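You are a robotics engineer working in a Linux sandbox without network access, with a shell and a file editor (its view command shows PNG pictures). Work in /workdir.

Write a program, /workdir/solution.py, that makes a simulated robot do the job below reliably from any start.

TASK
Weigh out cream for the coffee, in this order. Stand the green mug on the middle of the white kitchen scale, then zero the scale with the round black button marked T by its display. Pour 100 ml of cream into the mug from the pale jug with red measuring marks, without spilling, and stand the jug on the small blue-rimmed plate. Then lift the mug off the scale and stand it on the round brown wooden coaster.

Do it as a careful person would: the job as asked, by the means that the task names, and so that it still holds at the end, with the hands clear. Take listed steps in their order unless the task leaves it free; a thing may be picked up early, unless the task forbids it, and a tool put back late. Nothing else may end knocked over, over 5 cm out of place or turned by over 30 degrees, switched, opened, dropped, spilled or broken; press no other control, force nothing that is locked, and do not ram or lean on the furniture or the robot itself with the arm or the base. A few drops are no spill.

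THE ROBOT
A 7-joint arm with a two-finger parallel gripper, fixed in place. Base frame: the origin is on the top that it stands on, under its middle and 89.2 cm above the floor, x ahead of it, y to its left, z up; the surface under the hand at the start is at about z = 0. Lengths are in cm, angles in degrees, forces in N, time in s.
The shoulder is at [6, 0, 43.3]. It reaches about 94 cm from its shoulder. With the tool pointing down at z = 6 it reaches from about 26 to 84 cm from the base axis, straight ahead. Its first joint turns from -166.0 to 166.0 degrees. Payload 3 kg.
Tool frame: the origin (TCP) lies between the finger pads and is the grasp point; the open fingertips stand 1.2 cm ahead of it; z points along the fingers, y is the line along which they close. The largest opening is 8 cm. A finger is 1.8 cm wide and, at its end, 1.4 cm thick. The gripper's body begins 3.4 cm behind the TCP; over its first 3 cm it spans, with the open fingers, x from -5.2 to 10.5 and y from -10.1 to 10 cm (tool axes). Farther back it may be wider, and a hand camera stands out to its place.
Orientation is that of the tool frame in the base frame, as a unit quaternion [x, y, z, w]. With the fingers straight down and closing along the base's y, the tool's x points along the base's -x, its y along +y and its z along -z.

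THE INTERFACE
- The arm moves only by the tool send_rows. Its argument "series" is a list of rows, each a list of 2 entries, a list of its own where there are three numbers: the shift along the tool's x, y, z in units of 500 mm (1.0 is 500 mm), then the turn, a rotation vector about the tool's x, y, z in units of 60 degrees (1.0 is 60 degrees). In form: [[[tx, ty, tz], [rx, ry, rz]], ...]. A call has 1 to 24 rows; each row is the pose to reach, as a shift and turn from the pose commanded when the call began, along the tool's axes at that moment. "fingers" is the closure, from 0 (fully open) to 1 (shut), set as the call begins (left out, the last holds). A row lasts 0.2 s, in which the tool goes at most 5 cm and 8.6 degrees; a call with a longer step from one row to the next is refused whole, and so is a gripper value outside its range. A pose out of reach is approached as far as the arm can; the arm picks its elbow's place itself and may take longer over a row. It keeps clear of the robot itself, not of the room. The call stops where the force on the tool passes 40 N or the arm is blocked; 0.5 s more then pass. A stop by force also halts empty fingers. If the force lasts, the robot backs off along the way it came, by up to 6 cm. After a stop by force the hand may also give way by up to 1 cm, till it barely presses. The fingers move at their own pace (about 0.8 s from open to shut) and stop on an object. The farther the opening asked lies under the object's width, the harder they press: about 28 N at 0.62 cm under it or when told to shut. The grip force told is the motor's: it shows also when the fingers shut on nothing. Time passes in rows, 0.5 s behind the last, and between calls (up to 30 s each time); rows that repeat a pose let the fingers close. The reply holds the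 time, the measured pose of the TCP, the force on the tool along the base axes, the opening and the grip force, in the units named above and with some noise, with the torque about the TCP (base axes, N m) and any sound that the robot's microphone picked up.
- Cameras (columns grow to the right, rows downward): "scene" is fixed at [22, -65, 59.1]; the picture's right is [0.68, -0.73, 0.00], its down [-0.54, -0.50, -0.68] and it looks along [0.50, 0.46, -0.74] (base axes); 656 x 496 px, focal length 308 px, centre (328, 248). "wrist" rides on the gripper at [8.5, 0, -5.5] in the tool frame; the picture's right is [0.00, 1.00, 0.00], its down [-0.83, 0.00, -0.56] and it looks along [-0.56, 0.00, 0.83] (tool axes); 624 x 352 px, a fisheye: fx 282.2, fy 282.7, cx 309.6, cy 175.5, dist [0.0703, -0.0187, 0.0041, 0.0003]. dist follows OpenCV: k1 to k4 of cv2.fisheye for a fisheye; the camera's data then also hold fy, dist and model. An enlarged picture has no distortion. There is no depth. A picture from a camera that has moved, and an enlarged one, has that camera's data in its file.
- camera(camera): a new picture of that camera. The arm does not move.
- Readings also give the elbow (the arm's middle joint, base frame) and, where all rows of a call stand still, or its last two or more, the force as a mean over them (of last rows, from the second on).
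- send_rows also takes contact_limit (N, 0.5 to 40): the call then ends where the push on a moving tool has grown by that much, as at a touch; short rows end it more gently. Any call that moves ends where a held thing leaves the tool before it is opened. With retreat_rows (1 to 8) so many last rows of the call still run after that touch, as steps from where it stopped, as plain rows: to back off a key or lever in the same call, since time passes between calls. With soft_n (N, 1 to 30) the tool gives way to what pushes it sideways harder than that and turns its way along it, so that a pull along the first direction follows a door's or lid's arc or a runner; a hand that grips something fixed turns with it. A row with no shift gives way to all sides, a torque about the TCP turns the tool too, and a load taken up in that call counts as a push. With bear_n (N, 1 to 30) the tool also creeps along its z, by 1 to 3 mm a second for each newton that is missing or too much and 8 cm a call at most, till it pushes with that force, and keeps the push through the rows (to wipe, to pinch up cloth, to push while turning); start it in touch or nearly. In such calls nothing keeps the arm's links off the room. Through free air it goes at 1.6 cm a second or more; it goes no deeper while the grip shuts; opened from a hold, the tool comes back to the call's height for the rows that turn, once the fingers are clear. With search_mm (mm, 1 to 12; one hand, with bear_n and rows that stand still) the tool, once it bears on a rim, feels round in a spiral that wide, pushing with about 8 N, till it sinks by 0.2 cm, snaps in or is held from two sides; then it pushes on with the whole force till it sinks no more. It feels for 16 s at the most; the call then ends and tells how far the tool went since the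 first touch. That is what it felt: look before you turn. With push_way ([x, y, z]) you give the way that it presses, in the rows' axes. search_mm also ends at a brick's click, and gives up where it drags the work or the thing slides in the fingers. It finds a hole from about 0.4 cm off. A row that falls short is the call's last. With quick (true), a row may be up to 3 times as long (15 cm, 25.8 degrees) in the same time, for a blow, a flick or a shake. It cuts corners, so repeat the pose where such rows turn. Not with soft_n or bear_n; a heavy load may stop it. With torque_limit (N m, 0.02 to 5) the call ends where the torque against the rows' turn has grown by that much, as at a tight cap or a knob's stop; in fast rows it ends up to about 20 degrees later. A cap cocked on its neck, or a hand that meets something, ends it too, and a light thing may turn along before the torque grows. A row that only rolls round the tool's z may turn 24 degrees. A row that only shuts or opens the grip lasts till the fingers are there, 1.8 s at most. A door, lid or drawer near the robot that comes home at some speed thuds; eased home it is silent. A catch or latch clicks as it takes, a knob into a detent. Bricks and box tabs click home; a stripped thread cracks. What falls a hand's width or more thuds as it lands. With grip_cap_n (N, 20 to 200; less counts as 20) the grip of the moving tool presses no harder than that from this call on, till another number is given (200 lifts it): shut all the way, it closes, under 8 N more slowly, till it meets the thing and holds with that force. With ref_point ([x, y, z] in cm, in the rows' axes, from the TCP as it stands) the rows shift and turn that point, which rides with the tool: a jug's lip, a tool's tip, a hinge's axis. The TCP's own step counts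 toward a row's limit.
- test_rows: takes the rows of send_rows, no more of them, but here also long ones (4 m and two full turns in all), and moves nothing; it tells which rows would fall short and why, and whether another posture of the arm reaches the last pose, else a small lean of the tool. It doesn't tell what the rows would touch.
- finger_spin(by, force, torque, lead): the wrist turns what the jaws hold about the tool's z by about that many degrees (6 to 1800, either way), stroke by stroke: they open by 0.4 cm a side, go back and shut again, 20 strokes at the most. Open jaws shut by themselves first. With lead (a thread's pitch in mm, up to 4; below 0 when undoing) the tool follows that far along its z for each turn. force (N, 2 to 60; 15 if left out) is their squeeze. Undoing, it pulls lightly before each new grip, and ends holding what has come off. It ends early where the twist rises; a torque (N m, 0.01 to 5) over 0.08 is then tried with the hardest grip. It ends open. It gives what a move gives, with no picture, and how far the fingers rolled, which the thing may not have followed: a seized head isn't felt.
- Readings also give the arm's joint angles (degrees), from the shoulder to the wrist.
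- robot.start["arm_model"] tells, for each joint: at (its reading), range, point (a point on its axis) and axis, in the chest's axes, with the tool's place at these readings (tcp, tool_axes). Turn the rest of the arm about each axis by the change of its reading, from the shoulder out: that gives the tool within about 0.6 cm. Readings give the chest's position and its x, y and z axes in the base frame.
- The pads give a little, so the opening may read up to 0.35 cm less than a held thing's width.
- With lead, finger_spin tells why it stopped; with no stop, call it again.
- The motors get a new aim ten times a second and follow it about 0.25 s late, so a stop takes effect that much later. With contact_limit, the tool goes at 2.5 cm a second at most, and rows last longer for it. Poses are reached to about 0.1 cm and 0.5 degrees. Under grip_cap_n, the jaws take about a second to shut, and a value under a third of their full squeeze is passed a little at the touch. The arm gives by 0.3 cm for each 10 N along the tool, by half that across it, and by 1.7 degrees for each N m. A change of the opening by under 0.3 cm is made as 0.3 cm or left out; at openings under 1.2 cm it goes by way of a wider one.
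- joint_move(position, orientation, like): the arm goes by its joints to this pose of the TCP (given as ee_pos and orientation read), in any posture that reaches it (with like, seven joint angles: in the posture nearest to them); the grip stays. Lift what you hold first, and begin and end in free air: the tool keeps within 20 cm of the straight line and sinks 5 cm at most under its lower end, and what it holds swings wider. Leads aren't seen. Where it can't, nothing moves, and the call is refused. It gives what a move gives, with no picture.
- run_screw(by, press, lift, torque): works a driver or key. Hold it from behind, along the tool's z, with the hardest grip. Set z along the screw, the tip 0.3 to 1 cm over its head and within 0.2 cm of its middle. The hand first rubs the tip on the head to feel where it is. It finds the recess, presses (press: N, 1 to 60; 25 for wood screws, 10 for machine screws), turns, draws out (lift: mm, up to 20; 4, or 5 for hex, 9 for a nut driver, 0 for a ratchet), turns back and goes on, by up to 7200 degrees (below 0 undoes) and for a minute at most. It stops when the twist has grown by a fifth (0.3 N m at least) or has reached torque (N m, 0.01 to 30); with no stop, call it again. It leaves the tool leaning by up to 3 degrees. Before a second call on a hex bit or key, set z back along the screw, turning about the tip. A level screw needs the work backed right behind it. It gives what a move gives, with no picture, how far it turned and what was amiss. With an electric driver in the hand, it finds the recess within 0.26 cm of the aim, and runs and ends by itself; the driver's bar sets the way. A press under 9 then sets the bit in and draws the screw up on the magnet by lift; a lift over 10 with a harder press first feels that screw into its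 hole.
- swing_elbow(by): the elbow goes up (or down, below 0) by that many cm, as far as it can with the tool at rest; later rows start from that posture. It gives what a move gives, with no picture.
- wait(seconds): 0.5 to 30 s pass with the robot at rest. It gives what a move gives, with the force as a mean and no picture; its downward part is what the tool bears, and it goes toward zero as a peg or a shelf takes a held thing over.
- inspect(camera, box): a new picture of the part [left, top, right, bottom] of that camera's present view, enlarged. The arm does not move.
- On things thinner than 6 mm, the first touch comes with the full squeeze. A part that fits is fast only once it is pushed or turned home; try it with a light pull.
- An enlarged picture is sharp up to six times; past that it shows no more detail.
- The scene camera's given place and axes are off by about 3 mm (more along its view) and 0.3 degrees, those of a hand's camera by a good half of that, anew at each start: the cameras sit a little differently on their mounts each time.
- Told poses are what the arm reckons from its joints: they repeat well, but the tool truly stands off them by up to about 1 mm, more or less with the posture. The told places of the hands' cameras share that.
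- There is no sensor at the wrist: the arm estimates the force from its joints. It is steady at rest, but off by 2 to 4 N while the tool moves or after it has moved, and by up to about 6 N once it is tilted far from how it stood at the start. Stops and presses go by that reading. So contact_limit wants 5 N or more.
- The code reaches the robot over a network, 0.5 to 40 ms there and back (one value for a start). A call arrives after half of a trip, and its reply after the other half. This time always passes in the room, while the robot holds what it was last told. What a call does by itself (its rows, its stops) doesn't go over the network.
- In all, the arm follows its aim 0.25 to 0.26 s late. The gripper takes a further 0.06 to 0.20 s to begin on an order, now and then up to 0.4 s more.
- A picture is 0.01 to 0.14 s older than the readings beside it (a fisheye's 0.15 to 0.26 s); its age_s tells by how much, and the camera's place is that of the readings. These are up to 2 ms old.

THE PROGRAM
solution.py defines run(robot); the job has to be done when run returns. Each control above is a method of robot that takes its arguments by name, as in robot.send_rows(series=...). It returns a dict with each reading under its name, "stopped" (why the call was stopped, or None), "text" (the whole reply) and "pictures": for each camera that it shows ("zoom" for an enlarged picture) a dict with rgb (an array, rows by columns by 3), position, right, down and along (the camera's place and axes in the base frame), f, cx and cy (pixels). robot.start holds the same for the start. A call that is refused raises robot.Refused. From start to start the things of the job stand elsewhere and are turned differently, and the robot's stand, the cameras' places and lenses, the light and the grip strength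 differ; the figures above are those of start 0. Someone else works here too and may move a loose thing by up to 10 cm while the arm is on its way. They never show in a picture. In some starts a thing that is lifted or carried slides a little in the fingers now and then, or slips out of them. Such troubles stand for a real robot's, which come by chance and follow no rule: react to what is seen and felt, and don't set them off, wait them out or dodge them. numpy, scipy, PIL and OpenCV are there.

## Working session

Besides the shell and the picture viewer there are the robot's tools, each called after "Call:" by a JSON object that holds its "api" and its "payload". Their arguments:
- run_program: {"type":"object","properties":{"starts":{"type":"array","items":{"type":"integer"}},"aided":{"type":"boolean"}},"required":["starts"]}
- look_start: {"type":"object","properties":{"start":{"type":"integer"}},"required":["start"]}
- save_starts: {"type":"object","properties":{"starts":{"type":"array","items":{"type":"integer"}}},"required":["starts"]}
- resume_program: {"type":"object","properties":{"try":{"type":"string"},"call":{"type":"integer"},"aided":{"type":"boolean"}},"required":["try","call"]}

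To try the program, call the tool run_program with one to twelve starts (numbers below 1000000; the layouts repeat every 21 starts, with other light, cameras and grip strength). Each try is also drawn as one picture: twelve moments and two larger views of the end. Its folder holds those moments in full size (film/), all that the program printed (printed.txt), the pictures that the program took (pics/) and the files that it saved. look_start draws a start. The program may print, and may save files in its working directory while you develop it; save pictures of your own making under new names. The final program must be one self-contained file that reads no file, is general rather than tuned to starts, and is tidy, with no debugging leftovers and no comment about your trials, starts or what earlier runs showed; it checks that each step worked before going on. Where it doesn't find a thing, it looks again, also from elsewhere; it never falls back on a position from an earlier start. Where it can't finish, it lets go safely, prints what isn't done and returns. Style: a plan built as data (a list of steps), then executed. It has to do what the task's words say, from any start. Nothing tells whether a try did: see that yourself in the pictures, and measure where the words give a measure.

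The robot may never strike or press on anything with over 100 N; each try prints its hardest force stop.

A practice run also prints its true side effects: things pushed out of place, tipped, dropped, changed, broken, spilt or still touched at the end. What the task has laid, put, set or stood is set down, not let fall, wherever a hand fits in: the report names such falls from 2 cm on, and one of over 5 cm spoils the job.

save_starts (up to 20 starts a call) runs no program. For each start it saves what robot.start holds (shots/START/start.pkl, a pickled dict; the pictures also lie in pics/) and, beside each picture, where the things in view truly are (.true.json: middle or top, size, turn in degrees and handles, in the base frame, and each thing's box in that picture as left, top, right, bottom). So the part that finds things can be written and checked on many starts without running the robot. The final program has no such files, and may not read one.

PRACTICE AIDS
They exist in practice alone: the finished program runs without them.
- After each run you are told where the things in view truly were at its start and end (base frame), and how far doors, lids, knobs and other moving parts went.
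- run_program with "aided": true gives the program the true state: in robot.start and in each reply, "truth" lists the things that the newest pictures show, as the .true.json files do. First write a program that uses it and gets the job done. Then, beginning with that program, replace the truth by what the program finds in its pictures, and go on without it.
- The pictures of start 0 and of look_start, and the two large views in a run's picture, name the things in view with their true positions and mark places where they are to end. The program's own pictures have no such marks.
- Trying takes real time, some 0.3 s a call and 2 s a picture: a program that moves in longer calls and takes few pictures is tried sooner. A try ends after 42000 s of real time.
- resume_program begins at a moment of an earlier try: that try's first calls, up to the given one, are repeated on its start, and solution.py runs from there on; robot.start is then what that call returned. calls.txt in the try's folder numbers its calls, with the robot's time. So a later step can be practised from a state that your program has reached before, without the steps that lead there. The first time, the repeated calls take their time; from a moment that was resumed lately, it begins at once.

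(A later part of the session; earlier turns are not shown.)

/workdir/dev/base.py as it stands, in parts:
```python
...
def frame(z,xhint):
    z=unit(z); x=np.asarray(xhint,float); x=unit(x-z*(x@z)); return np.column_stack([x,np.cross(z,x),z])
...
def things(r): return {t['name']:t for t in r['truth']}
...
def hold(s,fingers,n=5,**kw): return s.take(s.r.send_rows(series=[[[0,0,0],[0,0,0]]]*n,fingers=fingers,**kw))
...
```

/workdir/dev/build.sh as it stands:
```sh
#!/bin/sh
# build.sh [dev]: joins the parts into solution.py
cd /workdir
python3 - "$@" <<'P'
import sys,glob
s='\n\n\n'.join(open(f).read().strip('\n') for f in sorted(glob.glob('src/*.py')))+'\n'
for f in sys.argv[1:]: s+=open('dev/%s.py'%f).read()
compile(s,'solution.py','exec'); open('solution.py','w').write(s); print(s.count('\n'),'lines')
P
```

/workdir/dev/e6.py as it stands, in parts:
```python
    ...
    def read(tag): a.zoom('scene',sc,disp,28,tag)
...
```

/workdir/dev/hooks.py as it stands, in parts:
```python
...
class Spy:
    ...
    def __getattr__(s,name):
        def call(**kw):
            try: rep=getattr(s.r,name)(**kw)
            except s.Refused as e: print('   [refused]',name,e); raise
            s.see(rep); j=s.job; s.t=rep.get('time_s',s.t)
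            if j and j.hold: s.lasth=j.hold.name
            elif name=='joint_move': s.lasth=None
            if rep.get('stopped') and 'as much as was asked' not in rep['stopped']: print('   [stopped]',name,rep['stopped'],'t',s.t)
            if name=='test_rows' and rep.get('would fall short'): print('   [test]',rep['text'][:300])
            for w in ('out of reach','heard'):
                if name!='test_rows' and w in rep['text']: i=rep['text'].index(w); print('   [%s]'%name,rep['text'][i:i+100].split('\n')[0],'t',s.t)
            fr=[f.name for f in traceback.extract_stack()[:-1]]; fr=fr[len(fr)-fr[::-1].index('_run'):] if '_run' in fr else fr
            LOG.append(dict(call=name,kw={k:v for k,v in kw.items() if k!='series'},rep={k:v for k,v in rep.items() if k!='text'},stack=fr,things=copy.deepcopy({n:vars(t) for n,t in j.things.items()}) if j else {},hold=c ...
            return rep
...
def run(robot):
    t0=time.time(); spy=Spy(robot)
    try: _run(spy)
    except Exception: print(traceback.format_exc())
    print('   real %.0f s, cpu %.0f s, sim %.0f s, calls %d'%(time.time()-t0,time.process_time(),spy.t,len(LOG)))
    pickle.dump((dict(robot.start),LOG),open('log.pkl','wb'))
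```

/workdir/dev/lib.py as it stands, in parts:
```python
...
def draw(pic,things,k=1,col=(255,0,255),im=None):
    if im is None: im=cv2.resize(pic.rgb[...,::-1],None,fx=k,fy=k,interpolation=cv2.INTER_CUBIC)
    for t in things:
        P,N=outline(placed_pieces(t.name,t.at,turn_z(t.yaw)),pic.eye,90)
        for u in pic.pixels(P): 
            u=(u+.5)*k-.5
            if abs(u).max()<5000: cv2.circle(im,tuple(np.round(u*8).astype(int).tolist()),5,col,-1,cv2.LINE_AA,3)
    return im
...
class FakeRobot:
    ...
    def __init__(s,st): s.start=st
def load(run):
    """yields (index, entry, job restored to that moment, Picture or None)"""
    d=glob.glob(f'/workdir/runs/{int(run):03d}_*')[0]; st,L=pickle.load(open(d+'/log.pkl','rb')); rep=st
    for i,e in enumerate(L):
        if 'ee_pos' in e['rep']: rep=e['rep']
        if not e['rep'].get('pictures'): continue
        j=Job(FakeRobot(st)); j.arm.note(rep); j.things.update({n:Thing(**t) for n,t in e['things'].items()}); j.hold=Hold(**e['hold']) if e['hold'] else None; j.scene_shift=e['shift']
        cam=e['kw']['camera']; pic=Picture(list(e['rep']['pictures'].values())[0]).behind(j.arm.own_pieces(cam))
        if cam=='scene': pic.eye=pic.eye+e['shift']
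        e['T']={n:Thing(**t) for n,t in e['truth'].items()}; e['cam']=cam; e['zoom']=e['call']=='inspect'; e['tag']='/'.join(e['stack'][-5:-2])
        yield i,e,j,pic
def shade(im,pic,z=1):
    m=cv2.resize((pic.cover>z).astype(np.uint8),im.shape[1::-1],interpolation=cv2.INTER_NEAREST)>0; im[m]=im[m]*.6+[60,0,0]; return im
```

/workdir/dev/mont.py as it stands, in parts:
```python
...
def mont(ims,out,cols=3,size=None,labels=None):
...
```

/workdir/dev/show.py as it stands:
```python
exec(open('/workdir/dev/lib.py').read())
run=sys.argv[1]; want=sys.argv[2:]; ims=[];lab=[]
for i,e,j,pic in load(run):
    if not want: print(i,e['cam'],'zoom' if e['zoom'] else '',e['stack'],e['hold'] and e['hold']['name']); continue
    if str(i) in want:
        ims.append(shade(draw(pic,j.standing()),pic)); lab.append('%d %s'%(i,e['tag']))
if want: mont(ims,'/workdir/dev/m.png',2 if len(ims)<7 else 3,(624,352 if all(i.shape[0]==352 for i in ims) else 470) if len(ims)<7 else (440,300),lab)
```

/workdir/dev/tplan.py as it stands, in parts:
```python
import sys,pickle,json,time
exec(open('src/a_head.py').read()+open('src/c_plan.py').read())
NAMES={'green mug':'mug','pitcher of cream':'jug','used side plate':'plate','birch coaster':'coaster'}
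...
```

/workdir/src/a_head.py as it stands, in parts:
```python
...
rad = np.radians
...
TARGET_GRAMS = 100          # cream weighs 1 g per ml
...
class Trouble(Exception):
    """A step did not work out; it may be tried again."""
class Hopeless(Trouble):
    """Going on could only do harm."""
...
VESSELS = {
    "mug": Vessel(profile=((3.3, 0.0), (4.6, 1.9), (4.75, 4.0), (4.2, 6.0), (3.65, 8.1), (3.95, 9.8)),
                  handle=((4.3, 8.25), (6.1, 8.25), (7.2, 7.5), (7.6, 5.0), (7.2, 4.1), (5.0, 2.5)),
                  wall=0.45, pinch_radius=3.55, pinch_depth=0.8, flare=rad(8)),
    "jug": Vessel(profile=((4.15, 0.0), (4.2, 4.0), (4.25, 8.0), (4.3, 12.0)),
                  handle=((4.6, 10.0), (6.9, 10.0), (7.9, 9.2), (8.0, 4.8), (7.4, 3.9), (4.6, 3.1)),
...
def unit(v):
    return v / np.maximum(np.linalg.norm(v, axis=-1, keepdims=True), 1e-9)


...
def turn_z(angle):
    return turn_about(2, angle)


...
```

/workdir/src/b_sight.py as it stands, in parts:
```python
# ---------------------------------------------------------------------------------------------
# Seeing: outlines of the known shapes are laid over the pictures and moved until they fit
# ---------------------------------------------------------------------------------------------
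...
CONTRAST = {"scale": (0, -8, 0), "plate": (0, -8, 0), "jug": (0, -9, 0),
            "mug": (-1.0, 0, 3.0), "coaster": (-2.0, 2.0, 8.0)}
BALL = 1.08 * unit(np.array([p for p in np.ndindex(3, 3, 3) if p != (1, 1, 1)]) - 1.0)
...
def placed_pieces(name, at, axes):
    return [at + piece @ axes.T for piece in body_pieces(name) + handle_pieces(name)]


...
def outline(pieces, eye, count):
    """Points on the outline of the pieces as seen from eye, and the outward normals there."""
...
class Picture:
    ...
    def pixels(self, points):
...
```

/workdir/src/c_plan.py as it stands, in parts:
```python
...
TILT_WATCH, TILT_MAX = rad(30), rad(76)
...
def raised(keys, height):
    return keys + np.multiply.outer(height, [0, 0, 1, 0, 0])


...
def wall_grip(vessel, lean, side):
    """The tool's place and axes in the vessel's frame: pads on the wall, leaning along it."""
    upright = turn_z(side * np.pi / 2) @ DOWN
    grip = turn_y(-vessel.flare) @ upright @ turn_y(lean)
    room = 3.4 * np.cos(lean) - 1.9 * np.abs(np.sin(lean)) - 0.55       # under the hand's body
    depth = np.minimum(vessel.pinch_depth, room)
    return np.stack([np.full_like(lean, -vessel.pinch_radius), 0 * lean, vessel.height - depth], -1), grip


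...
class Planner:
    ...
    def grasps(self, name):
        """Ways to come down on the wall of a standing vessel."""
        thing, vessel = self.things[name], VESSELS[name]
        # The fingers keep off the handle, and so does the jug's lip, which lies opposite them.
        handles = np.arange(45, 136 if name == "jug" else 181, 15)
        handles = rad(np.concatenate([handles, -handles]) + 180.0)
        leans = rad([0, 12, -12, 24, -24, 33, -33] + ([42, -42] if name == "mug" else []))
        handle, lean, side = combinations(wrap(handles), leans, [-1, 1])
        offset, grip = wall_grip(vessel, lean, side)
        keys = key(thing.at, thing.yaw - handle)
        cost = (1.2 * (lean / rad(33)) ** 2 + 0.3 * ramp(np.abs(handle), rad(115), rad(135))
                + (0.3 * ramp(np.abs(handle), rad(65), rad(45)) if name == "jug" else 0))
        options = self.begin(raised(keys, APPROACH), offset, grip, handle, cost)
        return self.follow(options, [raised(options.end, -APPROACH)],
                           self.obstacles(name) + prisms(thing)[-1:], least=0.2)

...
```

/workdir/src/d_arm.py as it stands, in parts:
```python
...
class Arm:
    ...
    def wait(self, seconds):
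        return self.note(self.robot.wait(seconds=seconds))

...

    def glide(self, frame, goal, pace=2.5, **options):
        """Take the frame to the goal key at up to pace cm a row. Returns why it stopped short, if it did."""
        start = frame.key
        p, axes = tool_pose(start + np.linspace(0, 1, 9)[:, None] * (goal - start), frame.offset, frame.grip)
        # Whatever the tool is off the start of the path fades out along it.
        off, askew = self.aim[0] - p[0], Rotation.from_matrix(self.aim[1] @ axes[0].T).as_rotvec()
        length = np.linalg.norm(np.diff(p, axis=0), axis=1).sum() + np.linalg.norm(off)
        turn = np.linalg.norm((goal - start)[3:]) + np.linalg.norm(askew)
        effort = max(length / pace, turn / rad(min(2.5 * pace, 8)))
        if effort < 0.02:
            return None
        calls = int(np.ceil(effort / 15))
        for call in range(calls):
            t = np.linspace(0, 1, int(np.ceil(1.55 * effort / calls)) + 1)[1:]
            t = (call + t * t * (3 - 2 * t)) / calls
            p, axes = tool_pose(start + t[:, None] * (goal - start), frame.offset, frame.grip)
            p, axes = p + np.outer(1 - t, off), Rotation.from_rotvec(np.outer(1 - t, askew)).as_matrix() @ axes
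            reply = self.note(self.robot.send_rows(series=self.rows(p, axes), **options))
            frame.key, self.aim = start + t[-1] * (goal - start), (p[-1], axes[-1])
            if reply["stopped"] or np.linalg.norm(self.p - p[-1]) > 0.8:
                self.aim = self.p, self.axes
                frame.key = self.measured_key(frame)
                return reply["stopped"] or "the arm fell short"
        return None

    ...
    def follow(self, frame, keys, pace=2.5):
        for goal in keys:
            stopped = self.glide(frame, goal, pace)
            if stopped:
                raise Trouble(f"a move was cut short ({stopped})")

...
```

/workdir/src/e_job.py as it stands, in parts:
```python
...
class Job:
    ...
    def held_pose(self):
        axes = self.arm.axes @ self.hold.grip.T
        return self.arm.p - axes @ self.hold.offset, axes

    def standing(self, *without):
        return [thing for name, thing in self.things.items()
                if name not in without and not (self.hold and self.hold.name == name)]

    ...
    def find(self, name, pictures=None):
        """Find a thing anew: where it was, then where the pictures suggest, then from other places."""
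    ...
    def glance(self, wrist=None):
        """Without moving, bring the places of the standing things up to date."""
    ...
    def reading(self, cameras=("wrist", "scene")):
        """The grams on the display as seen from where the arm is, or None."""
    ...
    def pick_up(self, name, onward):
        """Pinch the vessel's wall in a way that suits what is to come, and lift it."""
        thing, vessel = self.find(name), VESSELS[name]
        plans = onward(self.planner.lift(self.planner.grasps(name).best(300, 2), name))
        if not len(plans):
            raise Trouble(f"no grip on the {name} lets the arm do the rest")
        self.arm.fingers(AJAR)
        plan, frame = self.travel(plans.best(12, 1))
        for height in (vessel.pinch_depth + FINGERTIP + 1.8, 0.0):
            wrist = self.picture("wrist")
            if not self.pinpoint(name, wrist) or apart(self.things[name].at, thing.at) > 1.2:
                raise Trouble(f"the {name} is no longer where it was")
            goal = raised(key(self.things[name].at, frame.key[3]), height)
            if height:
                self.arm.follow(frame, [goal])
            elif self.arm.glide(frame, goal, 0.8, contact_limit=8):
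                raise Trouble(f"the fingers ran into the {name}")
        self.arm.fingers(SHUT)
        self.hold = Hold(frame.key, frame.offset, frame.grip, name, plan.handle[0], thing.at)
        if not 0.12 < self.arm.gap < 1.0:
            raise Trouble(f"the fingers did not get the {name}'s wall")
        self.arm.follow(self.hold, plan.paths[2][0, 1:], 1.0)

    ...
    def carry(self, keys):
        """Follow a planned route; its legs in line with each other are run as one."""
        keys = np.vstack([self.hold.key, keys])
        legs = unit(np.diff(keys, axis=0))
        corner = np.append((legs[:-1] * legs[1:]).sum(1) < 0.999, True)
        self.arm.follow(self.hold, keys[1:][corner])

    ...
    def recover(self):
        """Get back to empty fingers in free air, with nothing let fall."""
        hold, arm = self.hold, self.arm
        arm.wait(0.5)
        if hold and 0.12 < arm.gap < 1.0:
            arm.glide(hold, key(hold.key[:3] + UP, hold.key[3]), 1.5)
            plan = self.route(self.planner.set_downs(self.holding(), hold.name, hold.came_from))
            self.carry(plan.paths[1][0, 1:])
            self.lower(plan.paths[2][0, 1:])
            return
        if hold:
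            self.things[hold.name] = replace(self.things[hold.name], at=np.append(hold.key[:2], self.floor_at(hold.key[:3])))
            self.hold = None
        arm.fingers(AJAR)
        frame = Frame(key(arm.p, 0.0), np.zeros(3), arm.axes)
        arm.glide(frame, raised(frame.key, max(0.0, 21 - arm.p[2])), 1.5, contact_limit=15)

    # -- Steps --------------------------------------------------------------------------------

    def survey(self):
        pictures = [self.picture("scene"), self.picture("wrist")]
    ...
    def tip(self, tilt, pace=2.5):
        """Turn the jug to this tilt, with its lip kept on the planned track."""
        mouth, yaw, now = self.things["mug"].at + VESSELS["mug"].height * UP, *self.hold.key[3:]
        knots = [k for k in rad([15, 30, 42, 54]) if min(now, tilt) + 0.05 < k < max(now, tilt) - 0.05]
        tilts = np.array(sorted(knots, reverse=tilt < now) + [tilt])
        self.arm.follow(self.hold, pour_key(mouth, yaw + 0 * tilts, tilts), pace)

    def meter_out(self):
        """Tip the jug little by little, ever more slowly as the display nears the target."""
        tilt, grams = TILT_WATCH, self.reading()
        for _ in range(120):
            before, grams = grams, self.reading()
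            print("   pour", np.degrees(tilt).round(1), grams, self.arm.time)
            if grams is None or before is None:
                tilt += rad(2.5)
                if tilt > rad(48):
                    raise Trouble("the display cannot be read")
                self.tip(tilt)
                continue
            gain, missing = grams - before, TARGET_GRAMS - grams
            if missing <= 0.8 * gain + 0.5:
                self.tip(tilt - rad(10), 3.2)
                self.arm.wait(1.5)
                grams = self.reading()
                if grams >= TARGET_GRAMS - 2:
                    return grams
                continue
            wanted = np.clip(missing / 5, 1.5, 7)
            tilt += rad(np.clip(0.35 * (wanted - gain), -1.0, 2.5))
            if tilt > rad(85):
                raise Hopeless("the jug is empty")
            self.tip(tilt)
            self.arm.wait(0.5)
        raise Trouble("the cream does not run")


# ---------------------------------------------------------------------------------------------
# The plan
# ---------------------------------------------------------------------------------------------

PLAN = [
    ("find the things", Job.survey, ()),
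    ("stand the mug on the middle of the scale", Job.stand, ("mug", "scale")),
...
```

View /workdir/dev/m.png

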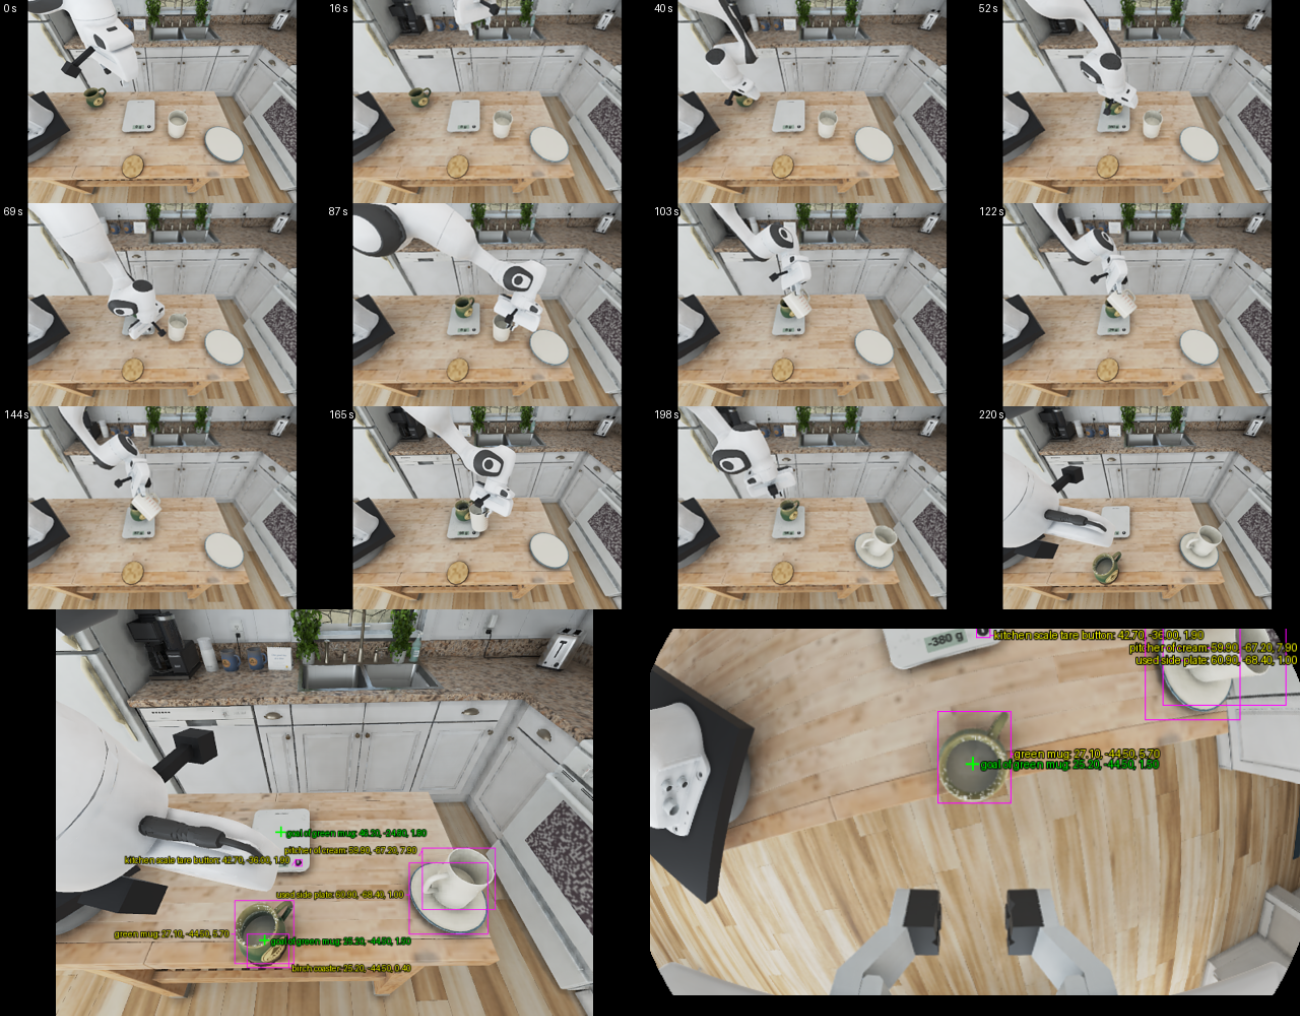

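```bash
cd /workdir; python3 dev/show.py 12 | grep -v zoom | cut -c1-110 | awk '{printf "%s %s %s %s %s | ", $1,$2,$3,$4,$NF}'; ls -la runs/012_start0/log.pkl
```

```text
0 scene ['survey', 'picture', None | 1 wrist ['survey', 'picture', None | 3 wrist ['survey', 'find', None | 5 wrist ['survey', 'find', None | 8 wrist ['survey', 'find', None | 10 wrist ['survey', 'find', None | 12 wrist ['survey', 'find', None | 14 wrist ['stand', 'pick_up', None | 18 wrist ['stand', 'pick_up', None | 20 wrist ['stand', 'pick_up', None | 24 wrist ['stand', 'g', mug | 25 scene ['stand', 'glance', mug | 28 wrist ['stand', 'g', mug | 29 scene ['stand', 'glance', mug | 36 wrist ['stand', 'check_stands', None | 40 wrist ['zero_scale', 'glance', None | 41 scene ['zero_scale', 'glance', None | 49 wrist ['pour', 'pick_up', None | 52 wrist ['pour', 'pick_up', None | 54 wrist ['pour', 'pick_up', None | 58 wrist ['pour', 'g', jug | 59 scene ['pour', 'glance', jug | 62 wrist ['pour', 'g', jug | 63 scene ['pour', 'glance', jug | 180 wrist ['stand', 'g', jug | 181 scene ['stand', 'glance', jug | 185 wrist ['stand', 'g', jug | 186 scene ['stand', 'glance', jug | 193 wrist ['stand', 'check_stands', None | 195 wrist ['stand', 'pick_up', None | 198 wrist ['stand', 'pick_up', None | 200 wrist ['stand', 'pick_up', None | 204 wrist ['stand', 'g', mug | 205 scene ['stand', 'glance', mug | 208 wrist ['stand', 'g', mug | 209 scene ['stand', 'glance', mug | 216 wrist ['stand', 'check_stands', None | -rw-r--r-- 1 agent agent 77753482 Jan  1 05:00 runs/012_start0/log.pkl
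```

```bash
cd /workdir; cat > solution.py <<'E'
import time
def run(robot):
    print('begin',time.strftime('%H:%M:%S'))
    def t(n,f):
        t0=time.time(); f(); print(n,'%.1f'%(time.time()-t0),end='; ')
    for k in range(2):
        t('wrist',lambda:robot.camera(camera='wrist'))
        t('scene',lambda:robot.camera(camera='scene'))
        t('zw60',lambda:robot.inspect(camera='wrist',box=[300,100,360,160]))
        t('zw200',lambda:robot.inspect(camera='wrist',box=[200,50,400,250]))
        t('zw200x80',lambda:robot.inspect(camera='wrist',box=[200,50,400,130]))
        t('zs60',lambda:robot.inspect(camera='scene',box=[300,200,360,260]))
        t('rows',lambda:robot.send_rows(series=[[[0,0,0],[0,0,0]]]*20))
        t('wait',lambda:robot.wait(seconds=4))
    print('end',time.strftime('%H:%M:%S'))
E
```

```text
(no output)
```

Call:
{"api": "run_program", "payload": {"starts": [0,1,2], "aided": true}}

```text
start 0: the program ran to its end; ended at 18 s after 16 calls; force stops 0; side effects: none; picture: runs/013_start0/film.png
truly, at the start (base frame, cm): green mug middle [34.5, 0.9, 4.9], turned 5.0 degrees; kitchen scale pan top [46.2, -24.8, 1.8], turned -45.0 degrees; kitchen scale tare button middle [42.7, -36.0, 1.9], slid to -0.0 (shut 0.0, open 0.2); pitcher of cream middle [53.3, -47.1, 6.0], turned 9.0 degrees; used side plate middle [60.9, -68.4, 1.0], turned -137.0 degrees; birch coaster middle [25.2, -44.5, 0.4], turned 52.0 degrees; kitchen scale middle [44.9, -26.1, 0.9], turned -45.0 degrees
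truly, at the end (base frame, cm): green mug middle [34.5, 0.9, 4.9], turned 5.0 degrees; kitchen scale pan top [46.2, -24.8, 1.8], turned -45.0 degrees; kitchen scale tare button middle [42.7, -36.0, 1.9], slid to -0.0 (shut 0.0, open 0.2); pitcher of cream middle [53.3, -47.1, 6.0], turned 9.0 degrees; used side plate middle [60.9, -68.4, 1.0], turned -137.0 degrees; birch coaster middle [25.2, -44.5, 0.4], turned 52.0 degrees; kitchen scale middle [44.9, -26.1, 0.9], turned -45.0 degrees
truly, parts that move: kitchen scale tare button slides from 0 (shut) to 2 (open) mm: -0 at the start, -0 to -0 on the way, -0 at the end
begin 07:56:33
wrist 1.1; scene 0.7; zw60 0.7; zw200 0.7; zw200x80 0.8; zs60 0.6; rows 6.7; wait 6.6; wrist 1.1; scene 0.6; zw60 0.7; zw200 0.8; zw200x80 0.9; zs60 0.6; rows 6.6; wait 6.3; end 07:57:09

start 1: the program ran to its end; ended at 18 s after 16 calls; force stops 0; side effects: none; picture: runs/013_start1/film.png
truly, at the start (base frame, cm): green mug middle [30.5, 9.3, 4.9], turned -96.0 degrees; kitchen scale pan top [42.4, -13.9, 1.8], turned -45.0 degrees; kitchen scale tare button middle [38.9, -25.2, 1.9], slid to -0.0 (shut 0.0, open 0.2); pitcher of cream middle [50.8, -29.9, 6.0], turned -97.0 degrees; used side plate middle [55.4, -56.9, 1.0], turned 88.0 degrees; birch coaster middle [15.1, -22.8, 0.4], turned 22.0 degrees; kitchen scale middle [41.1, -15.2, 0.9], turned -45.0 degrees
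truly, at the end (base frame, cm): green mug middle [30.5, 9.3, 4.9], turned -96.0 degrees; kitchen scale pan top [42.4, -13.9, 1.8], turned -45.0 degrees; kitchen scale tare button middle [38.9, -25.2, 1.9], slid to -0.0 (shut 0.0, open 0.2); pitcher of cream middle [50.8, -29.9, 6.0], turned -97.0 degrees; used side plate middle [55.4, -56.9, 1.0], turned 88.0 degrees; birch coaster middle [15.1, -22.8, 0.4], turned 22.0 degrees; kitchen scale middle [41.1, -15.2, 0.9], turned -45.0 degrees
truly, parts that move: kitchen scale tare button slides from 0 (shut) to 2 (open) mm: -0 at the start, -0 to -0 on the way, -0 at the end
begin 07:56:36
wrist 1.1; scene 0.5; zw60 0.8; zw200 0.7; zw200x80 0.7; zs60 0.5; rows 7.2; wait 7.0; wrist 1.2; scene 0.7; zw60 0.8; zw200 0.7; zw200x80 0.7; zs60 0.5; rows 6.4; wait 6.4; end 07:57:12

start 2: the program ran to its end; ended at 18 s after 16 calls; force stops 0; side effects: none; picture: runs/013_start2/film.png
truly, at the start (base frame, cm): green mug middle [26.1, 29.2, 4.9], turned 148.0 degrees; kitchen scale pan top [56.0, 20.1, 1.8], turned 0.0 degrees; kitchen scale tare button middle [61.5, 9.7, 1.9], slid to -0.0 (shut 0.0, open 0.2); pitcher of cream middle [75.9, 32.8, 6.0], turned -97.0 degrees; used side plate middle [88.7, 5.6, 1.0], turned 90.0 degrees; birch coaster middle [21.2, 4.7, 0.4], turned -30.0 degrees
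truly, at the end (base frame, cm): green mug middle [26.1, 29.2, 4.9], turned 148.0 degrees; kitchen scale pan top [56.0, 20.1, 1.8], turned 0.0 degrees; kitchen scale tare button middle [61.5, 9.7, 1.9], slid to -0.0 (shut 0.0, open 0.2); pitcher of cream middle [75.9, 32.8, 6.0], turned -97.0 degrees; used side plate middle [88.7, 5.6, 1.0], turned 90.0 degrees; birch coaster middle [21.2, 4.7, 0.4], turned -30.0 degrees
truly, parts that move: kitchen scale tare button slides from 0 (shut) to 2 (open) mm: -0 at the start, -0 to -0 on the way, -0 at the end
begin 07:56:36
wrist 1.1; scene 0.6; zw60 0.7; zw200 0.8; zw200x80 0.8; zs60 0.5; rows 6.3; wait 6.9; wrist 1.1; scene 0.7; zw60 0.9; zw200 0.8; zw200x80 0.7; zs60 0.5; rows 6.1; wait 5.9; end 07:57:11
```

```bash
cd /workdir; cat > dev/show.py <<'E'
exec(open('/workdir/dev/lib.py').read())
run=sys.argv[1]; want=[a for a in sys.argv[2:] if a.isdigit()]; ims=[];lab=[]
for i,e,j,pic in load(run):
    if not want: 
        if not e['zoom']: print(i,e['cam'][0],e['stack'][0],[s for s in e['stack'] if s in('look_closely','pick_up','glance','check_grip','check_stands')][-1:],e['hold'] and e['hold']['name'],end=' | ')
        continue
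    if str(i) in want:
        im=draw(pic,[t for t in e['T'].values() if not(j.hold and j.hold.name==t.name)] if 'T' in sys.argv else j.standing())
        if j.hold:
            at,ax=j.held_pose(); P,N=outline(placed_pieces(j.hold.name,at,ax@turn_z(j.hold.handle)),pic.eye,90)
            for u in pic.pixels(P): cv2.circle(im,tuple(np.round(u).astype(int).tolist()),1,(0,0,255),-1)
        ims.append(shade(im,pic) if 'S' in sys.argv else im); lab.append('%d'%i)
if want: mont(ims,'/workdir/dev/m.png',2,(560,316 if all(i.shape[0]==352 for i in ims) else 420),lab)
E
sed -i "s#glob.glob(f'/workdir/runs/{int(run):03d}_\*')\[0\]#glob.glob('/workdir/runs/%03d_start%s'%(int(str(run).split(':')[0]),(str(run).split(':')+['*'])[1]))[0]#" dev/lib.py; python3 dev/show.py 12 20 24 58 185 193 216 T
```

```text
(no output)
```

View /workdir/dev/m.png

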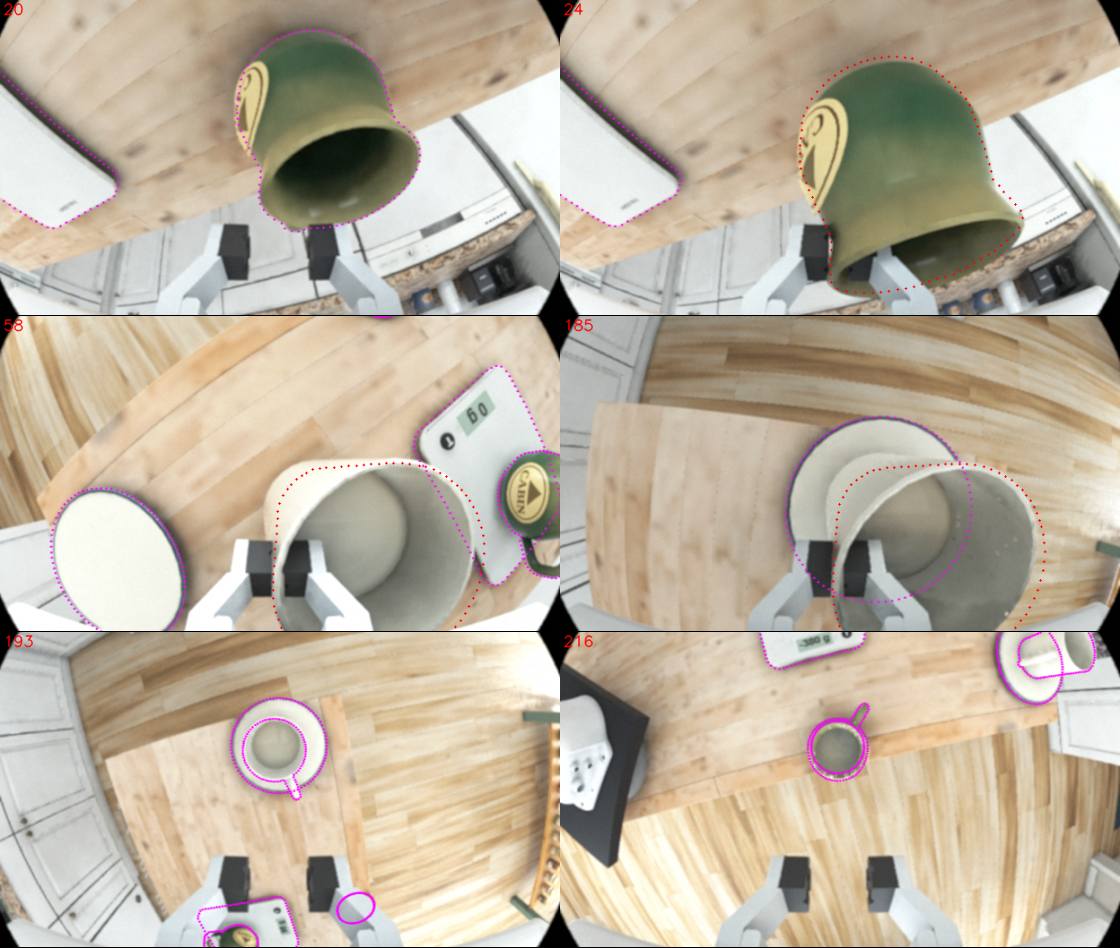

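```bash
cd /workdir; cat > /tmp/t.py <<'E'
exec(open('/workdir/dev/lib.py').read())
d=glob.glob('runs/012_*')[0]; st,L=pickle.load(open(d+'/log.pkl','rb'))
for i,e in enumerate(L):
    r=e['rep']
    if 'ee_pos' not in r or not (20<i<36 or 54<i<70 or 170<i<192 or i%12==0 and 70<i<170): continue
    n='green mug' if i<40 else 'pitcher of cream'
    t=[t for t in r['truth'] if t['name']==n]
    if not t: continue
    t=t[0]; R=Rotation.from_quat(r['orientation']).as_matrix(); p=np.array(r['ee_pos'])
    print(i,e['call'][:4],r['time_s'],'z %.2f'%p[2],'gap',r['finger_gap'],r['finger_force'],'Fz',r['ft_force'][2],'tilt',t['tilt'],t['foot_top_z'][0],((t['centre']-p)@R).round(2),((t['handles'][0]-p)@R).round(2),(r['stopped'] or '')[:18])
print(L[60]['hold']); print(L[26]['hold'])
E
python3 /tmp/t.py
```

```text
21 send 38.1 z 8.99 gap 2.4 0.0 Fz 0.4 tilt 0 0.0 [-0.62  2.43  4.71] [-6.3   1.13  4.6 ] 
22 send 39.9 z 8.99 gap 0.82 28.1 Fz 0.3 tilt 2 -0.1 [-0.89  2.48  4.56] [-6.52  0.76  4.47] 
23 send 41.8 z 13.02 gap 0.82 28.0 Fz -5.2 tilt 2 4.0 [-0.97  2.43  4.58] [-6.5   0.73  4.48] 
27 send 46.5 z 13.29 gap 0.82 27.7 Fz -3.6 tilt 2 4.2 [-0.91  2.51  4.65] [-6.53  0.7   4.45] 
30 send 48.4 z 11.32 gap 0.82 28.6 Fz -4.0 tilt 2 2.2 [-0.98  2.43  4.58] [-6.51  0.73  4.48] 
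31 send 50.6 z 10.81 gap 0.82 28.1 Fz -2.8 tilt 2 1.7 [-0.95  2.45  4.68] [-6.5   0.77  4.48] stopped in row 9: 
32 send 52.2 z 10.80 gap 2.42 0.1 Fz -0.1 tilt 0 1.8 [-0.92  2.47  4.77] [-6.48  0.79  4.57] 
33 send 53.7 z 14.30 gap 2.42 0.0 Fz -1.6 tilt 0 1.8 [-0.28  2.02  8.18] [-5.83  0.34  7.98] 
34 send 55.0 z 19.77 gap 2.42 0.1 Fz -1.8 tilt 0 1.8 [ 0.77  1.19 13.49] [-4.79 -0.49 13.29] 
35 join 57.3 z 37.91 gap 2.42 0.0 Fz -0.7 tilt 0 1.8 [-9.49 -1.46 29.77] [-11.85  -6.37  27.74] 
55 send 85.2 z 10.72 gap 2.4 0.1 Fz 2.9 tilt 0 0.0 [-4.48  4.09  2.72] [-9.33  4.28 -0.43] 
56 send 86.9 z 10.71 gap 0.44 27.9 Fz 2.5 tilt 0 0.0 [-4.29  4.11  2.85] [-9.16  4.51 -0.32] 
57 send 89.0 z 14.64 gap 0.44 27.9 Fz -5.1 tilt 6 2.7 [-4.49  3.74  3.31] [-9.51  4.02  0.4 ] 
61 send 92.1 z 14.91 gap 0.46 27.9 Fz -3.9 tilt 6 3.0 [-4.43  3.65  3.34] [-9.46  3.95  0.44] 
64 send 93.8 z 18.14 gap 0.44 27.6 Fz -5.3 tilt 20 4.7 [-4.48  3.69  3.38] [-9.46  3.96  0.43] 
65 send 95.2 z 21.29 gap 0.43 27.7 Fz -3.8 tilt 35 7.2 [-4.4   3.78  3.35] [-9.39  4.15  0.41] 
68 send 96.0 z 21.33 gap 0.43 28.1 Fz -4.2 tilt 37 7.2 [-4.38  3.84  3.33] [-9.36  4.2   0.38] 
69 wait 97.0 z 21.33 gap 0.43 27.7 Fz -4.2 tilt 37 7.2 [-4.45  3.82  3.3 ] [-9.42  4.19  0.35] 
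72 wait 98.8 z 21.50 gap 0.43 27.6 Fz -4.3 tilt 38 7.3 [-4.3   3.9   3.28] [-9.29  4.23  0.39] 
84 wait 105.9 z 21.74 gap 0.42 28.2 Fz -4.1 tilt 46 7.6 [-4.22  4.1   3.22] [-9.21  4.53  0.32] 
96 wait 113.0 z 21.50 gap 0.42 28.3 Fz -3.8 tilt 55 7.8 [-4.13  4.15  3.11] [-9.12  4.58  0.22] 
108 wait 120.2 z 21.47 gap 0.42 27.9 Fz -4.0 tilt 57 7.9 [-4.18  4.21  3.06] [-9.18  4.58  0.22] 
120 wait 127.3 z 21.46 gap 0.42 27.8 Fz -3.8 tilt 60 8.2 [-4.06  4.22  3.07] [-9.15  4.6   0.18] 
156 wait 148.3 z 21.49 gap 0.41 28.4 Fz -2.5 tilt 64 8.6 [-4.09  4.21  3.1 ] [-9.07  4.62  0.22] 
168 wait 155.5 z 21.52 gap 0.41 28.0 Fz -2.7 tilt 63 8.6 [-4.13  4.25  3.02] [-9.1   4.66  0.14] 
171 wait 157.3 z 21.52 gap 0.41 28.3 Fz -2.7 tilt 63 8.6 [-4.13  4.25  3.02] [-9.1   4.66  0.14] 
173 send 158.2 z 21.53 gap 0.41 28.2 Fz -2.6 tilt 53 7.8 [-4.09  4.22  3.07] [-9.08  4.66  0.19] 
174 wait 160.3 z 21.53 gap 0.41 28.3 Fz -2.5 tilt 54 7.8 [-4.1   4.22  3.08] [-9.09  4.65  0.2 ] 
176 send 161.6 z 21.80 gap 0.41 28.5 Fz -2.9 tilt 42 7.5 [-4.08  4.18  3.12] [-9.08  4.58  0.24] 
177 send 162.8 z 21.29 gap 0.4 27.9 Fz -1.9 tilt 31 7.1 [-4.13  4.17  3.25] [-9.24  4.45  0.34] 
178 send 164.1 z 18.15 gap 0.38 28.1 Fz -2.0 tilt 19 4.4 [-4.31  3.83  3.44] [-9.45  4.16  0.74] 
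179 send 165.4 z 14.87 gap 0.4 27.9 Fz -2.7 tilt 7 2.7 [-4.27  3.78  3.5 ] [-9.45  3.98  0.87] 
183 send 170.0 z 15.05 gap 0.4 27.7 Fz -4.3 tilt 7 2.9 [-4.38  3.76  3.55] [-9.48  3.93  0.84] 
184 send 174.2 z 15.12 gap 0.4 28.4 Fz -4.8 tilt 7 2.9 [-4.32  3.72  3.54] [-9.47  3.91  0.92] 
187 send 176.2 z 13.37 gap 0.4 27.9 Fz -0.8 tilt 7 1.2 [-4.32  3.68  3.5 ] [-9.48  4.    0.86] 
188 send 178.4 z 12.85 gap 0.38 27.4 Fz -2.0 tilt 2 1.6 [-4.36  4.01  3.1 ] [-9.31  4.34  0.14] stopped in row 8: 
189 send 179.9 z 12.84 gap 2.39 0.1 Fz -0.5 tilt 0 1.9 [-4.03  3.85  3.3 ] [-8.92  4.09  0.14] 
190 send 181.4 z 16.38 gap 2.39 0.0 Fz -0.7 tilt 0 1.9 [-5.94  3.75  6.28] [-10.82   4.01   3.12] 
191 send 182.8 z 21.81 gap 2.39 0.0 Fz -0.6 tilt 0 1.9 [-8.94  3.75 10.76] [-13.82   3.99   7.59] 
{'key': array([ 51.19      , -47.5       ,   4.        ,   1.71042267,
         0.        ]), 'offset': array([-4.15      ,  0.        , 10.73333424]), 'grip': array([[-5.13537613e-17,  1.00000000e+00, -3.33495225e-17],
       [ 8.38670568e-01,  6.12323400e-17,  5.44639035e-01],
       [ 5.44639035e-01,  0.00000000e+00, -8.38670568e-01]]), 'name': 'jug', 'handle': np.float64(-1.5707963267948966), 'came_from': array([ 51.19, -47.5 ,   0.  ])}
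{'key': array([32.75665928,  0.74747745,  4.        ,  1.91986218,  0.        ]), 'offset': array([-3.55, -0.  ,  9.  ]), 'grip': array([[ 2.89357147e-02,  9.90268069e-01,  1.36131835e-01],
       [ 9.78147601e-01,  6.12323400e-17, -2.07911691e-01],
       [-2.05888309e-01,  1.39173101e-01, -9.68628336e-01]]), 'name': 'mug', 'handle': np.float64(-1.8325957145940457), 'came_from': array([32.75665928,  0.74747745,  0.        ])}
```

```bash
cd /workdir; cat > dev/flow.py <<'E'
import numpy as np,re
from scipy.optimize import least_squares
D=np.array([list(map(float,l.split()[1:])) for l in open('runs/012_start0/printed.txt') if l.startswith('   pour')])
def sim(p,D):
    th0,k,c,n,tau=p; g=d=0; out=[0]
    for a,b in zip(D,D[1:]):
        for t in np.arange(a[2],b[2]-1e-6,.05):
            th=a[0]+(b[0]-a[0])*np.clip((t-a[2]-.25)/.3,0,1)
            g+=.05*c*(max(k*(th-th0)-g,0)/10)**n; d+=(g-d)*min(1,.05/tau)
        out.append(d)
    return np.array(out)
r=least_squares(lambda p:sim(p,D)-D[:,1],[53,10,1.3,1.5,.4],bounds=([40,5,.01,.5,.06],[60,20,20,4,3])); print(r.x.round(2),r.fun.round(1))
vals="0 0 0 0 0 0 0 0 0 2 4 6 6 10 13 16 17 20 23 26 26 30 32 35 36 41 44 48 49 51 53 57 57 62 67 70 71 73 75 78 79 84 87 90".split()
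E=np.array([(52+i//4,float(v),57.2+9.4*(i//4)+[0,1.6,4.1,8.7][i%4]) for i,v in enumerate(vals)])
r=least_squares(lambda p:sim(p,E)-E[:,1],[53,10,1.3,1.5,.4],bounds=([40,5,.01,.5,.06],[60,20,20,4,3])); print(r.x.round(2),r.fun.round(1))
E
python3 dev/flow.py
```

```text
[52.57  9.67  0.09  4.    0.3 ] [ 0.   0.   0.   0.   0.   0.   0.   0.   0.   0.  -1.1 -2.4  0.   0.3
  0.1  0.3 -0.3  0.2  1.1  1.8  1.   0.7 -0.6 -0.8 -0.1 -0.2 -0.7 -1.4
 -0.9 -0.2  0.4  1.1  1.   0.9 -0.2 -0.6 -1. ]
[52.85 10.65  0.82  2.12  0.13] [ 0.   0.   0.   0.   0.   0.   0.1  0.1  0.4 -0.  -0.2 -0.2  0.4 -0.5
 -0.6 -0.6 -0.9 -0.5 -0.3 -0.1  0.6  0.1  1.3  1.5  1.3 -0.3 -0.  -0.9
 -1.1  0.4  1.6  0.8  1.6  0.  -1.7 -1.6 -1.8 -0.3  0.9  1.1  0.9 -0.7
 -0.4 -0.3]
```

```bash
cd /workdir; cat > dev/ctl.py <<'E'
import numpy as np
rng=np.random.default_rng(0)
def trial(gain,seek,floor,horizon,verbose=False):
    th0=rng.uniform(42,63); k=rng.uniform(7,13); n=rng.uniform(1.6,3.2); c=3.5*rng.uniform(.6,1.6); tau=rng.uniform(.1,.5); age=.2
    S=dict(g=0,d=0,t=0,th=30.,hist=[0]*10)
    def go(th,T):
        a=S['th']; T2=T+.5
        for t in np.arange(0,T2-1e-6,.05):
            x=np.clip((t-.25)/T,0,1); x=a+(th-a)*x*x*(3-2*x)
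            S['g']+=.05*min(c*(max(k*(x-th0)-S['g'],0)/20)**n,60); S['d']+=(S['g']-S['d'])*min(1,.05/tau); S['hist'].append(S['d'])
        S['t']+=T2; S['th']=th
    read=lambda:round(S['hist'][-5])
    tilt=30; g=0; tb=-1; n_=0; t_on=None
    while n_<100:
        n_+=1; b,g=g,read(); rate=max(g-b,0)/(S['t']-tb); dt=S['t']-tb; tb=S['t']
        if g and t_on is None: t_on=S['t']
        if verbose: print('%.1f %d'%(tilt,g),end=' | ')
        miss=100-g
        if miss<=1.2*rate+.3:
            go(tilt-10,.4); go(tilt-10,1.); return S['g'],S['t'],S['t']-t_on,n_
        want=np.clip(miss/horizon,floor,8)
        tilt+=np.clip(gain*(np.sqrt(want)-np.sqrt(rate))+.1*min(want,rate)*dt,-1.5,seek)
        go(tilt,.6)
for gain,seek,floor,h in [(.7,2.5,1.5,5),(.5,2.5,1.5,5),(.9,2.5,1.5,5),(.7,2.5,2,5),(.7,2.5,1.5,6),(.7,2,1.5,4)]:
    R=np.array([trial(gain,seek,floor,h) for _ in range(300)]); print(gain,seek,floor,h,np.percentile(R[:,0],[0,5,50,95,100]).round(1),R[:,1:].mean(0).round(1))
trial(.7,2.5,1.5,5,True)
E
python3 dev/ctl.py
```

```text
0.7 2.5 1.5 5 [ 97.7  98.6 100.1 101.4 101.9] [35.7 21.2 31.3]
0.5 2.5 1.5 5 [ 96.9  98.5  99.9 101.3 102. ] [40.8 21.6 35.9]
0.9 2.5 1.5 5 [ 96.8  98.4 100.1 101.9 107.1] [32.6 21.  28.4]
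0.7 2.5 2 5 [ 97.9  98.7 100.3 101.7 102.8] [34.5 20.2 30.2]
0.7 2.5 1.5 6 [ 98.4  98.6 100.1 101.7 102.3] [37.2 22.9 32.6]
0.7 2 1.5 4 [ 93.7  96.4 100.  101.7 104.2] [33.5 19.  29.3]
30.0 0 | 32.0 0 | 34.0 0 | 35.9 0 | 37.9 0 | 39.9 0 | 41.9 0 | 43.9 0 | 45.8 0 | 47.8 0 | 49.8 0 | 51.8 0 | 53.8 0 | 55.7 6 | 56.7 19 | 57.1 28 | 58.0 36 | 58.9 44 | 59.8 53 | 60.6 63 | 61.2 71 | 61.7 78 | 61.9 83 | 62.0 86 | 62.4 89 | 62.5 92 | 62.4 94 | 62.5 95 | 62.8 97 | 62.8 98 | 63.1 100 | 
```

```bash
cd /workdir; df -h . | tail -1; python3 - <<'E'
s=open('src/e_job.py').read()
a=s.index('    def meter_out(self):'); b=s.index('# ---------------------------------------------------------------------------------------------\n# The plan')
s=s[:a]+'''    def meter_out(self):
        """Tip the jug little by little, ever more slowly as the display nears the target."""
        tilt, before, then, blind = TILT_WATCH, None, 0.0, 0
        for _ in range(120):
            grams = self.reading()
            print("   pour", np.degrees(tilt).round(1), grams, self.arm.time)
            if grams is None:
                blind += 1
                tilt += rad(2.5 if not before else -3)
                if blind > 6:
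                    raise Trouble("the display cannot be read")
                self.tip(tilt)
                continue
            span, missing = self.arm.time - then, TARGET_GRAMS - grams
            rate = 0.0 if before is None else max(grams - before, 0) / span
            before, then = grams, self.arm.time
            if missing <= 1.1 * rate + 0.3:
                self.tip(tilt - rad(10), 3.2)
                self.arm.wait(0.5)
                before = self.reading()
                if before is None or before >= TARGET_GRAMS - 2:
                    return before
                self.tip(tilt)
                then = self.arm.time
                continue
            # The flow in g/s is about the square of the degrees by which the jug is past brimming.
            wanted = np.clip(missing / 5, 1.7, 8)
            tilt += rad(np.clip(0.8 * (np.sqrt(wanted) - np.sqrt(rate)) + 0.11 * min(wanted, rate), -1.5, 2.5))
            if tilt > rad(85):
                raise Hopeless("the jug is empty")
            self.tip(tilt, 0.4)
        raise Trouble("the cream does not run")


'''+s[b:]
s=s.replace('''        thing, vessel = self.find(name), VESSELS[name]
''','''        thing, vessel = self.things[name], VESSELS[name]
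''')
s=s.replace('''        arm.glide(frame, raised(frame.key, max(0.0, 21 - arm.p[2])), 1.5, contact_limit=15)
''','''        arm.glide(frame, raised(frame.key, max(0.0, 21 - arm.p[2])), 1.5, contact_limit=15)
        self.glance()
        for name in VESSELS:
            self.find(name)
''')
open('src/e_job.py','w').write(s)

s=open('src/d_arm.py').read()
s=s.replace('''        if effort < 0.02:
            return None
        calls = int(np.ceil(effort / 15))
        for call in range(calls):
            t = np.linspace(0, 1, int(np.ceil(1.55 * effort / calls)) + 1)[1:]''','''        calls = int(effort / 15) + 1
        for call in range(calls):
            t = np.linspace(0, 1, max(int(1.55 * effort / calls) + 1, least) + 1)[1:]''').replace('def glide(self, frame, goal, pace=2.5, **options):','def glide(self, frame, goal, pace=2.5, least=3, **options):')
s=s.replace('''        for goal in keys:
            stopped = self.glide(frame, goal, pace)
''','''        for goal in keys:
            stopped = self.glide(frame, goal, pace)
''').replace('pace=2.5, least=3, **options','pace=2.5, **options').replace('+ 1, least) + 1)','+ 1, 3) + 1)')
open('src/d_arm.py','w').write(s)

s=open('src/e_job.py').read()
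s=s.replace('self.tip(tilt, 0.4)','self.tip(tilt)')
s=s.replace('''        keys = np.vstack([self.hold.key, keys])
        legs = unit(np.diff(keys, axis=0))
''','''        keys = np.vstack([self.hold.key, keys])
        keys = keys[np.append(True, np.abs(np.diff(keys, axis=0)).max(1) > 0.02)]
        legs = unit(np.diff(keys, axis=0))
''').replace('''        corner = np.append((legs[:-1] * legs[1:]).sum(1) < 0.999, True)
        self.arm.follow(self.hold, keys[1:][corner])''','''        corner = (legs * np.roll(legs, -1, 0)).sum(1) < 0.999
        corner[-1:] = True
        self.arm.follow(self.hold, keys[1:][corner])''')
open('src/e_job.py','w').write(s)

s=open('src/c_plan.py').read()
s=s.replace('np.abs(np.sin(lean)) - 0.55 ','np.abs(np.sin(lean)) - 0.4  ').replace('cost = (1.2 * (lean / rad(33)) ** 2','cost = ((2.5 if name == "jug" else 1.2) * (lean / rad(33)) ** 2')
open('src/c_plan.py','w').write(s)

s=open('src/b_sight.py').read()
s=s.replace('"mug": (-1.0, 0, 3.0)','"mug": (-1.5, 0, 6.0)')
open('src/b_sight.py','w').write(s)

s=open('dev/hooks.py').read()
s=s.replace("            try: rep=getattr(s.r,name)(**kw)\n","            w0=time.time()\n            try: rep=getattr(s.r,name)(**kw)\n")
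s=s.replace("LOG.append(dict(call=name,","LOG.append(dict(wall=time.time()-w0,call=name,").replace("rep={k:v for k,v in rep.items() if k!='text'}","rep={k:(v if k!='pictures' else {c:{a:b for a,b in p.items() if a!='rgb'} for c,p in v.items()}) for k,v in rep.items() if k!='text'}")
s=s.replace("    pickle.dump((dict(robot.start),LOG),open('log.pkl','wb'))","    pickle.dump((dict(robot.start),LOG),open('log.pkl','wb')); open('notes.txt','w').write('\\n'.join(NOTES))")
s=s.replace("LOG=[];","""NOTES=[]; _print=print
def print(*a,**k):
    t=' '.join(map(str,a)); NOTES.append(t)
    if not t.startswith(('   pour','   pin','   look','   grip','   display','Done','   [send_rows] heard: click')): _print(t)
LOG=[];""")
open('dev/hooks.py','w').write(s)

s=open('dev/lib.py').read()
s=s.replace("; rep=st\n","; rep=st; files=iter(sorted(glob.glob(d+'/pics/*.png'))[2:])\n").replace("        j=Job(FakeRobot(st));","        list(e['rep']['pictures'].values())[0]['rgb']=cv2.imread(next(files))[...,::-1].copy()\n        if only and not only(i,e): continue\n        j=Job(FakeRobot(st));").replace("def load(run):","def load(run,only=None):")
open('dev/lib.py','w').write(s)
E
python3 - <<'E'
import pickle,cv2,numpy as np,glob
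st,L=pickle.load(open('/workdir/runs/012_start0/log.pkl','rb')); f=sorted(glob.glob('/workdir/runs/012_start0/pics/*.png'))[2:]
P=[list(e['rep']['pictures'].values())[0]['rgb'] for e in L if e['rep'].get('pictures')]
print(len(P),len(f),max(np.abs(p.astype(int)-cv2.imread(x)[...,::-1]).max() for p,x in zip(P,f)))
E
sh dev/build.sh hooks crutch
```

```text
/dev/vda        252G  2.2G   79G   3% /
78 78 0
1527 lines
```

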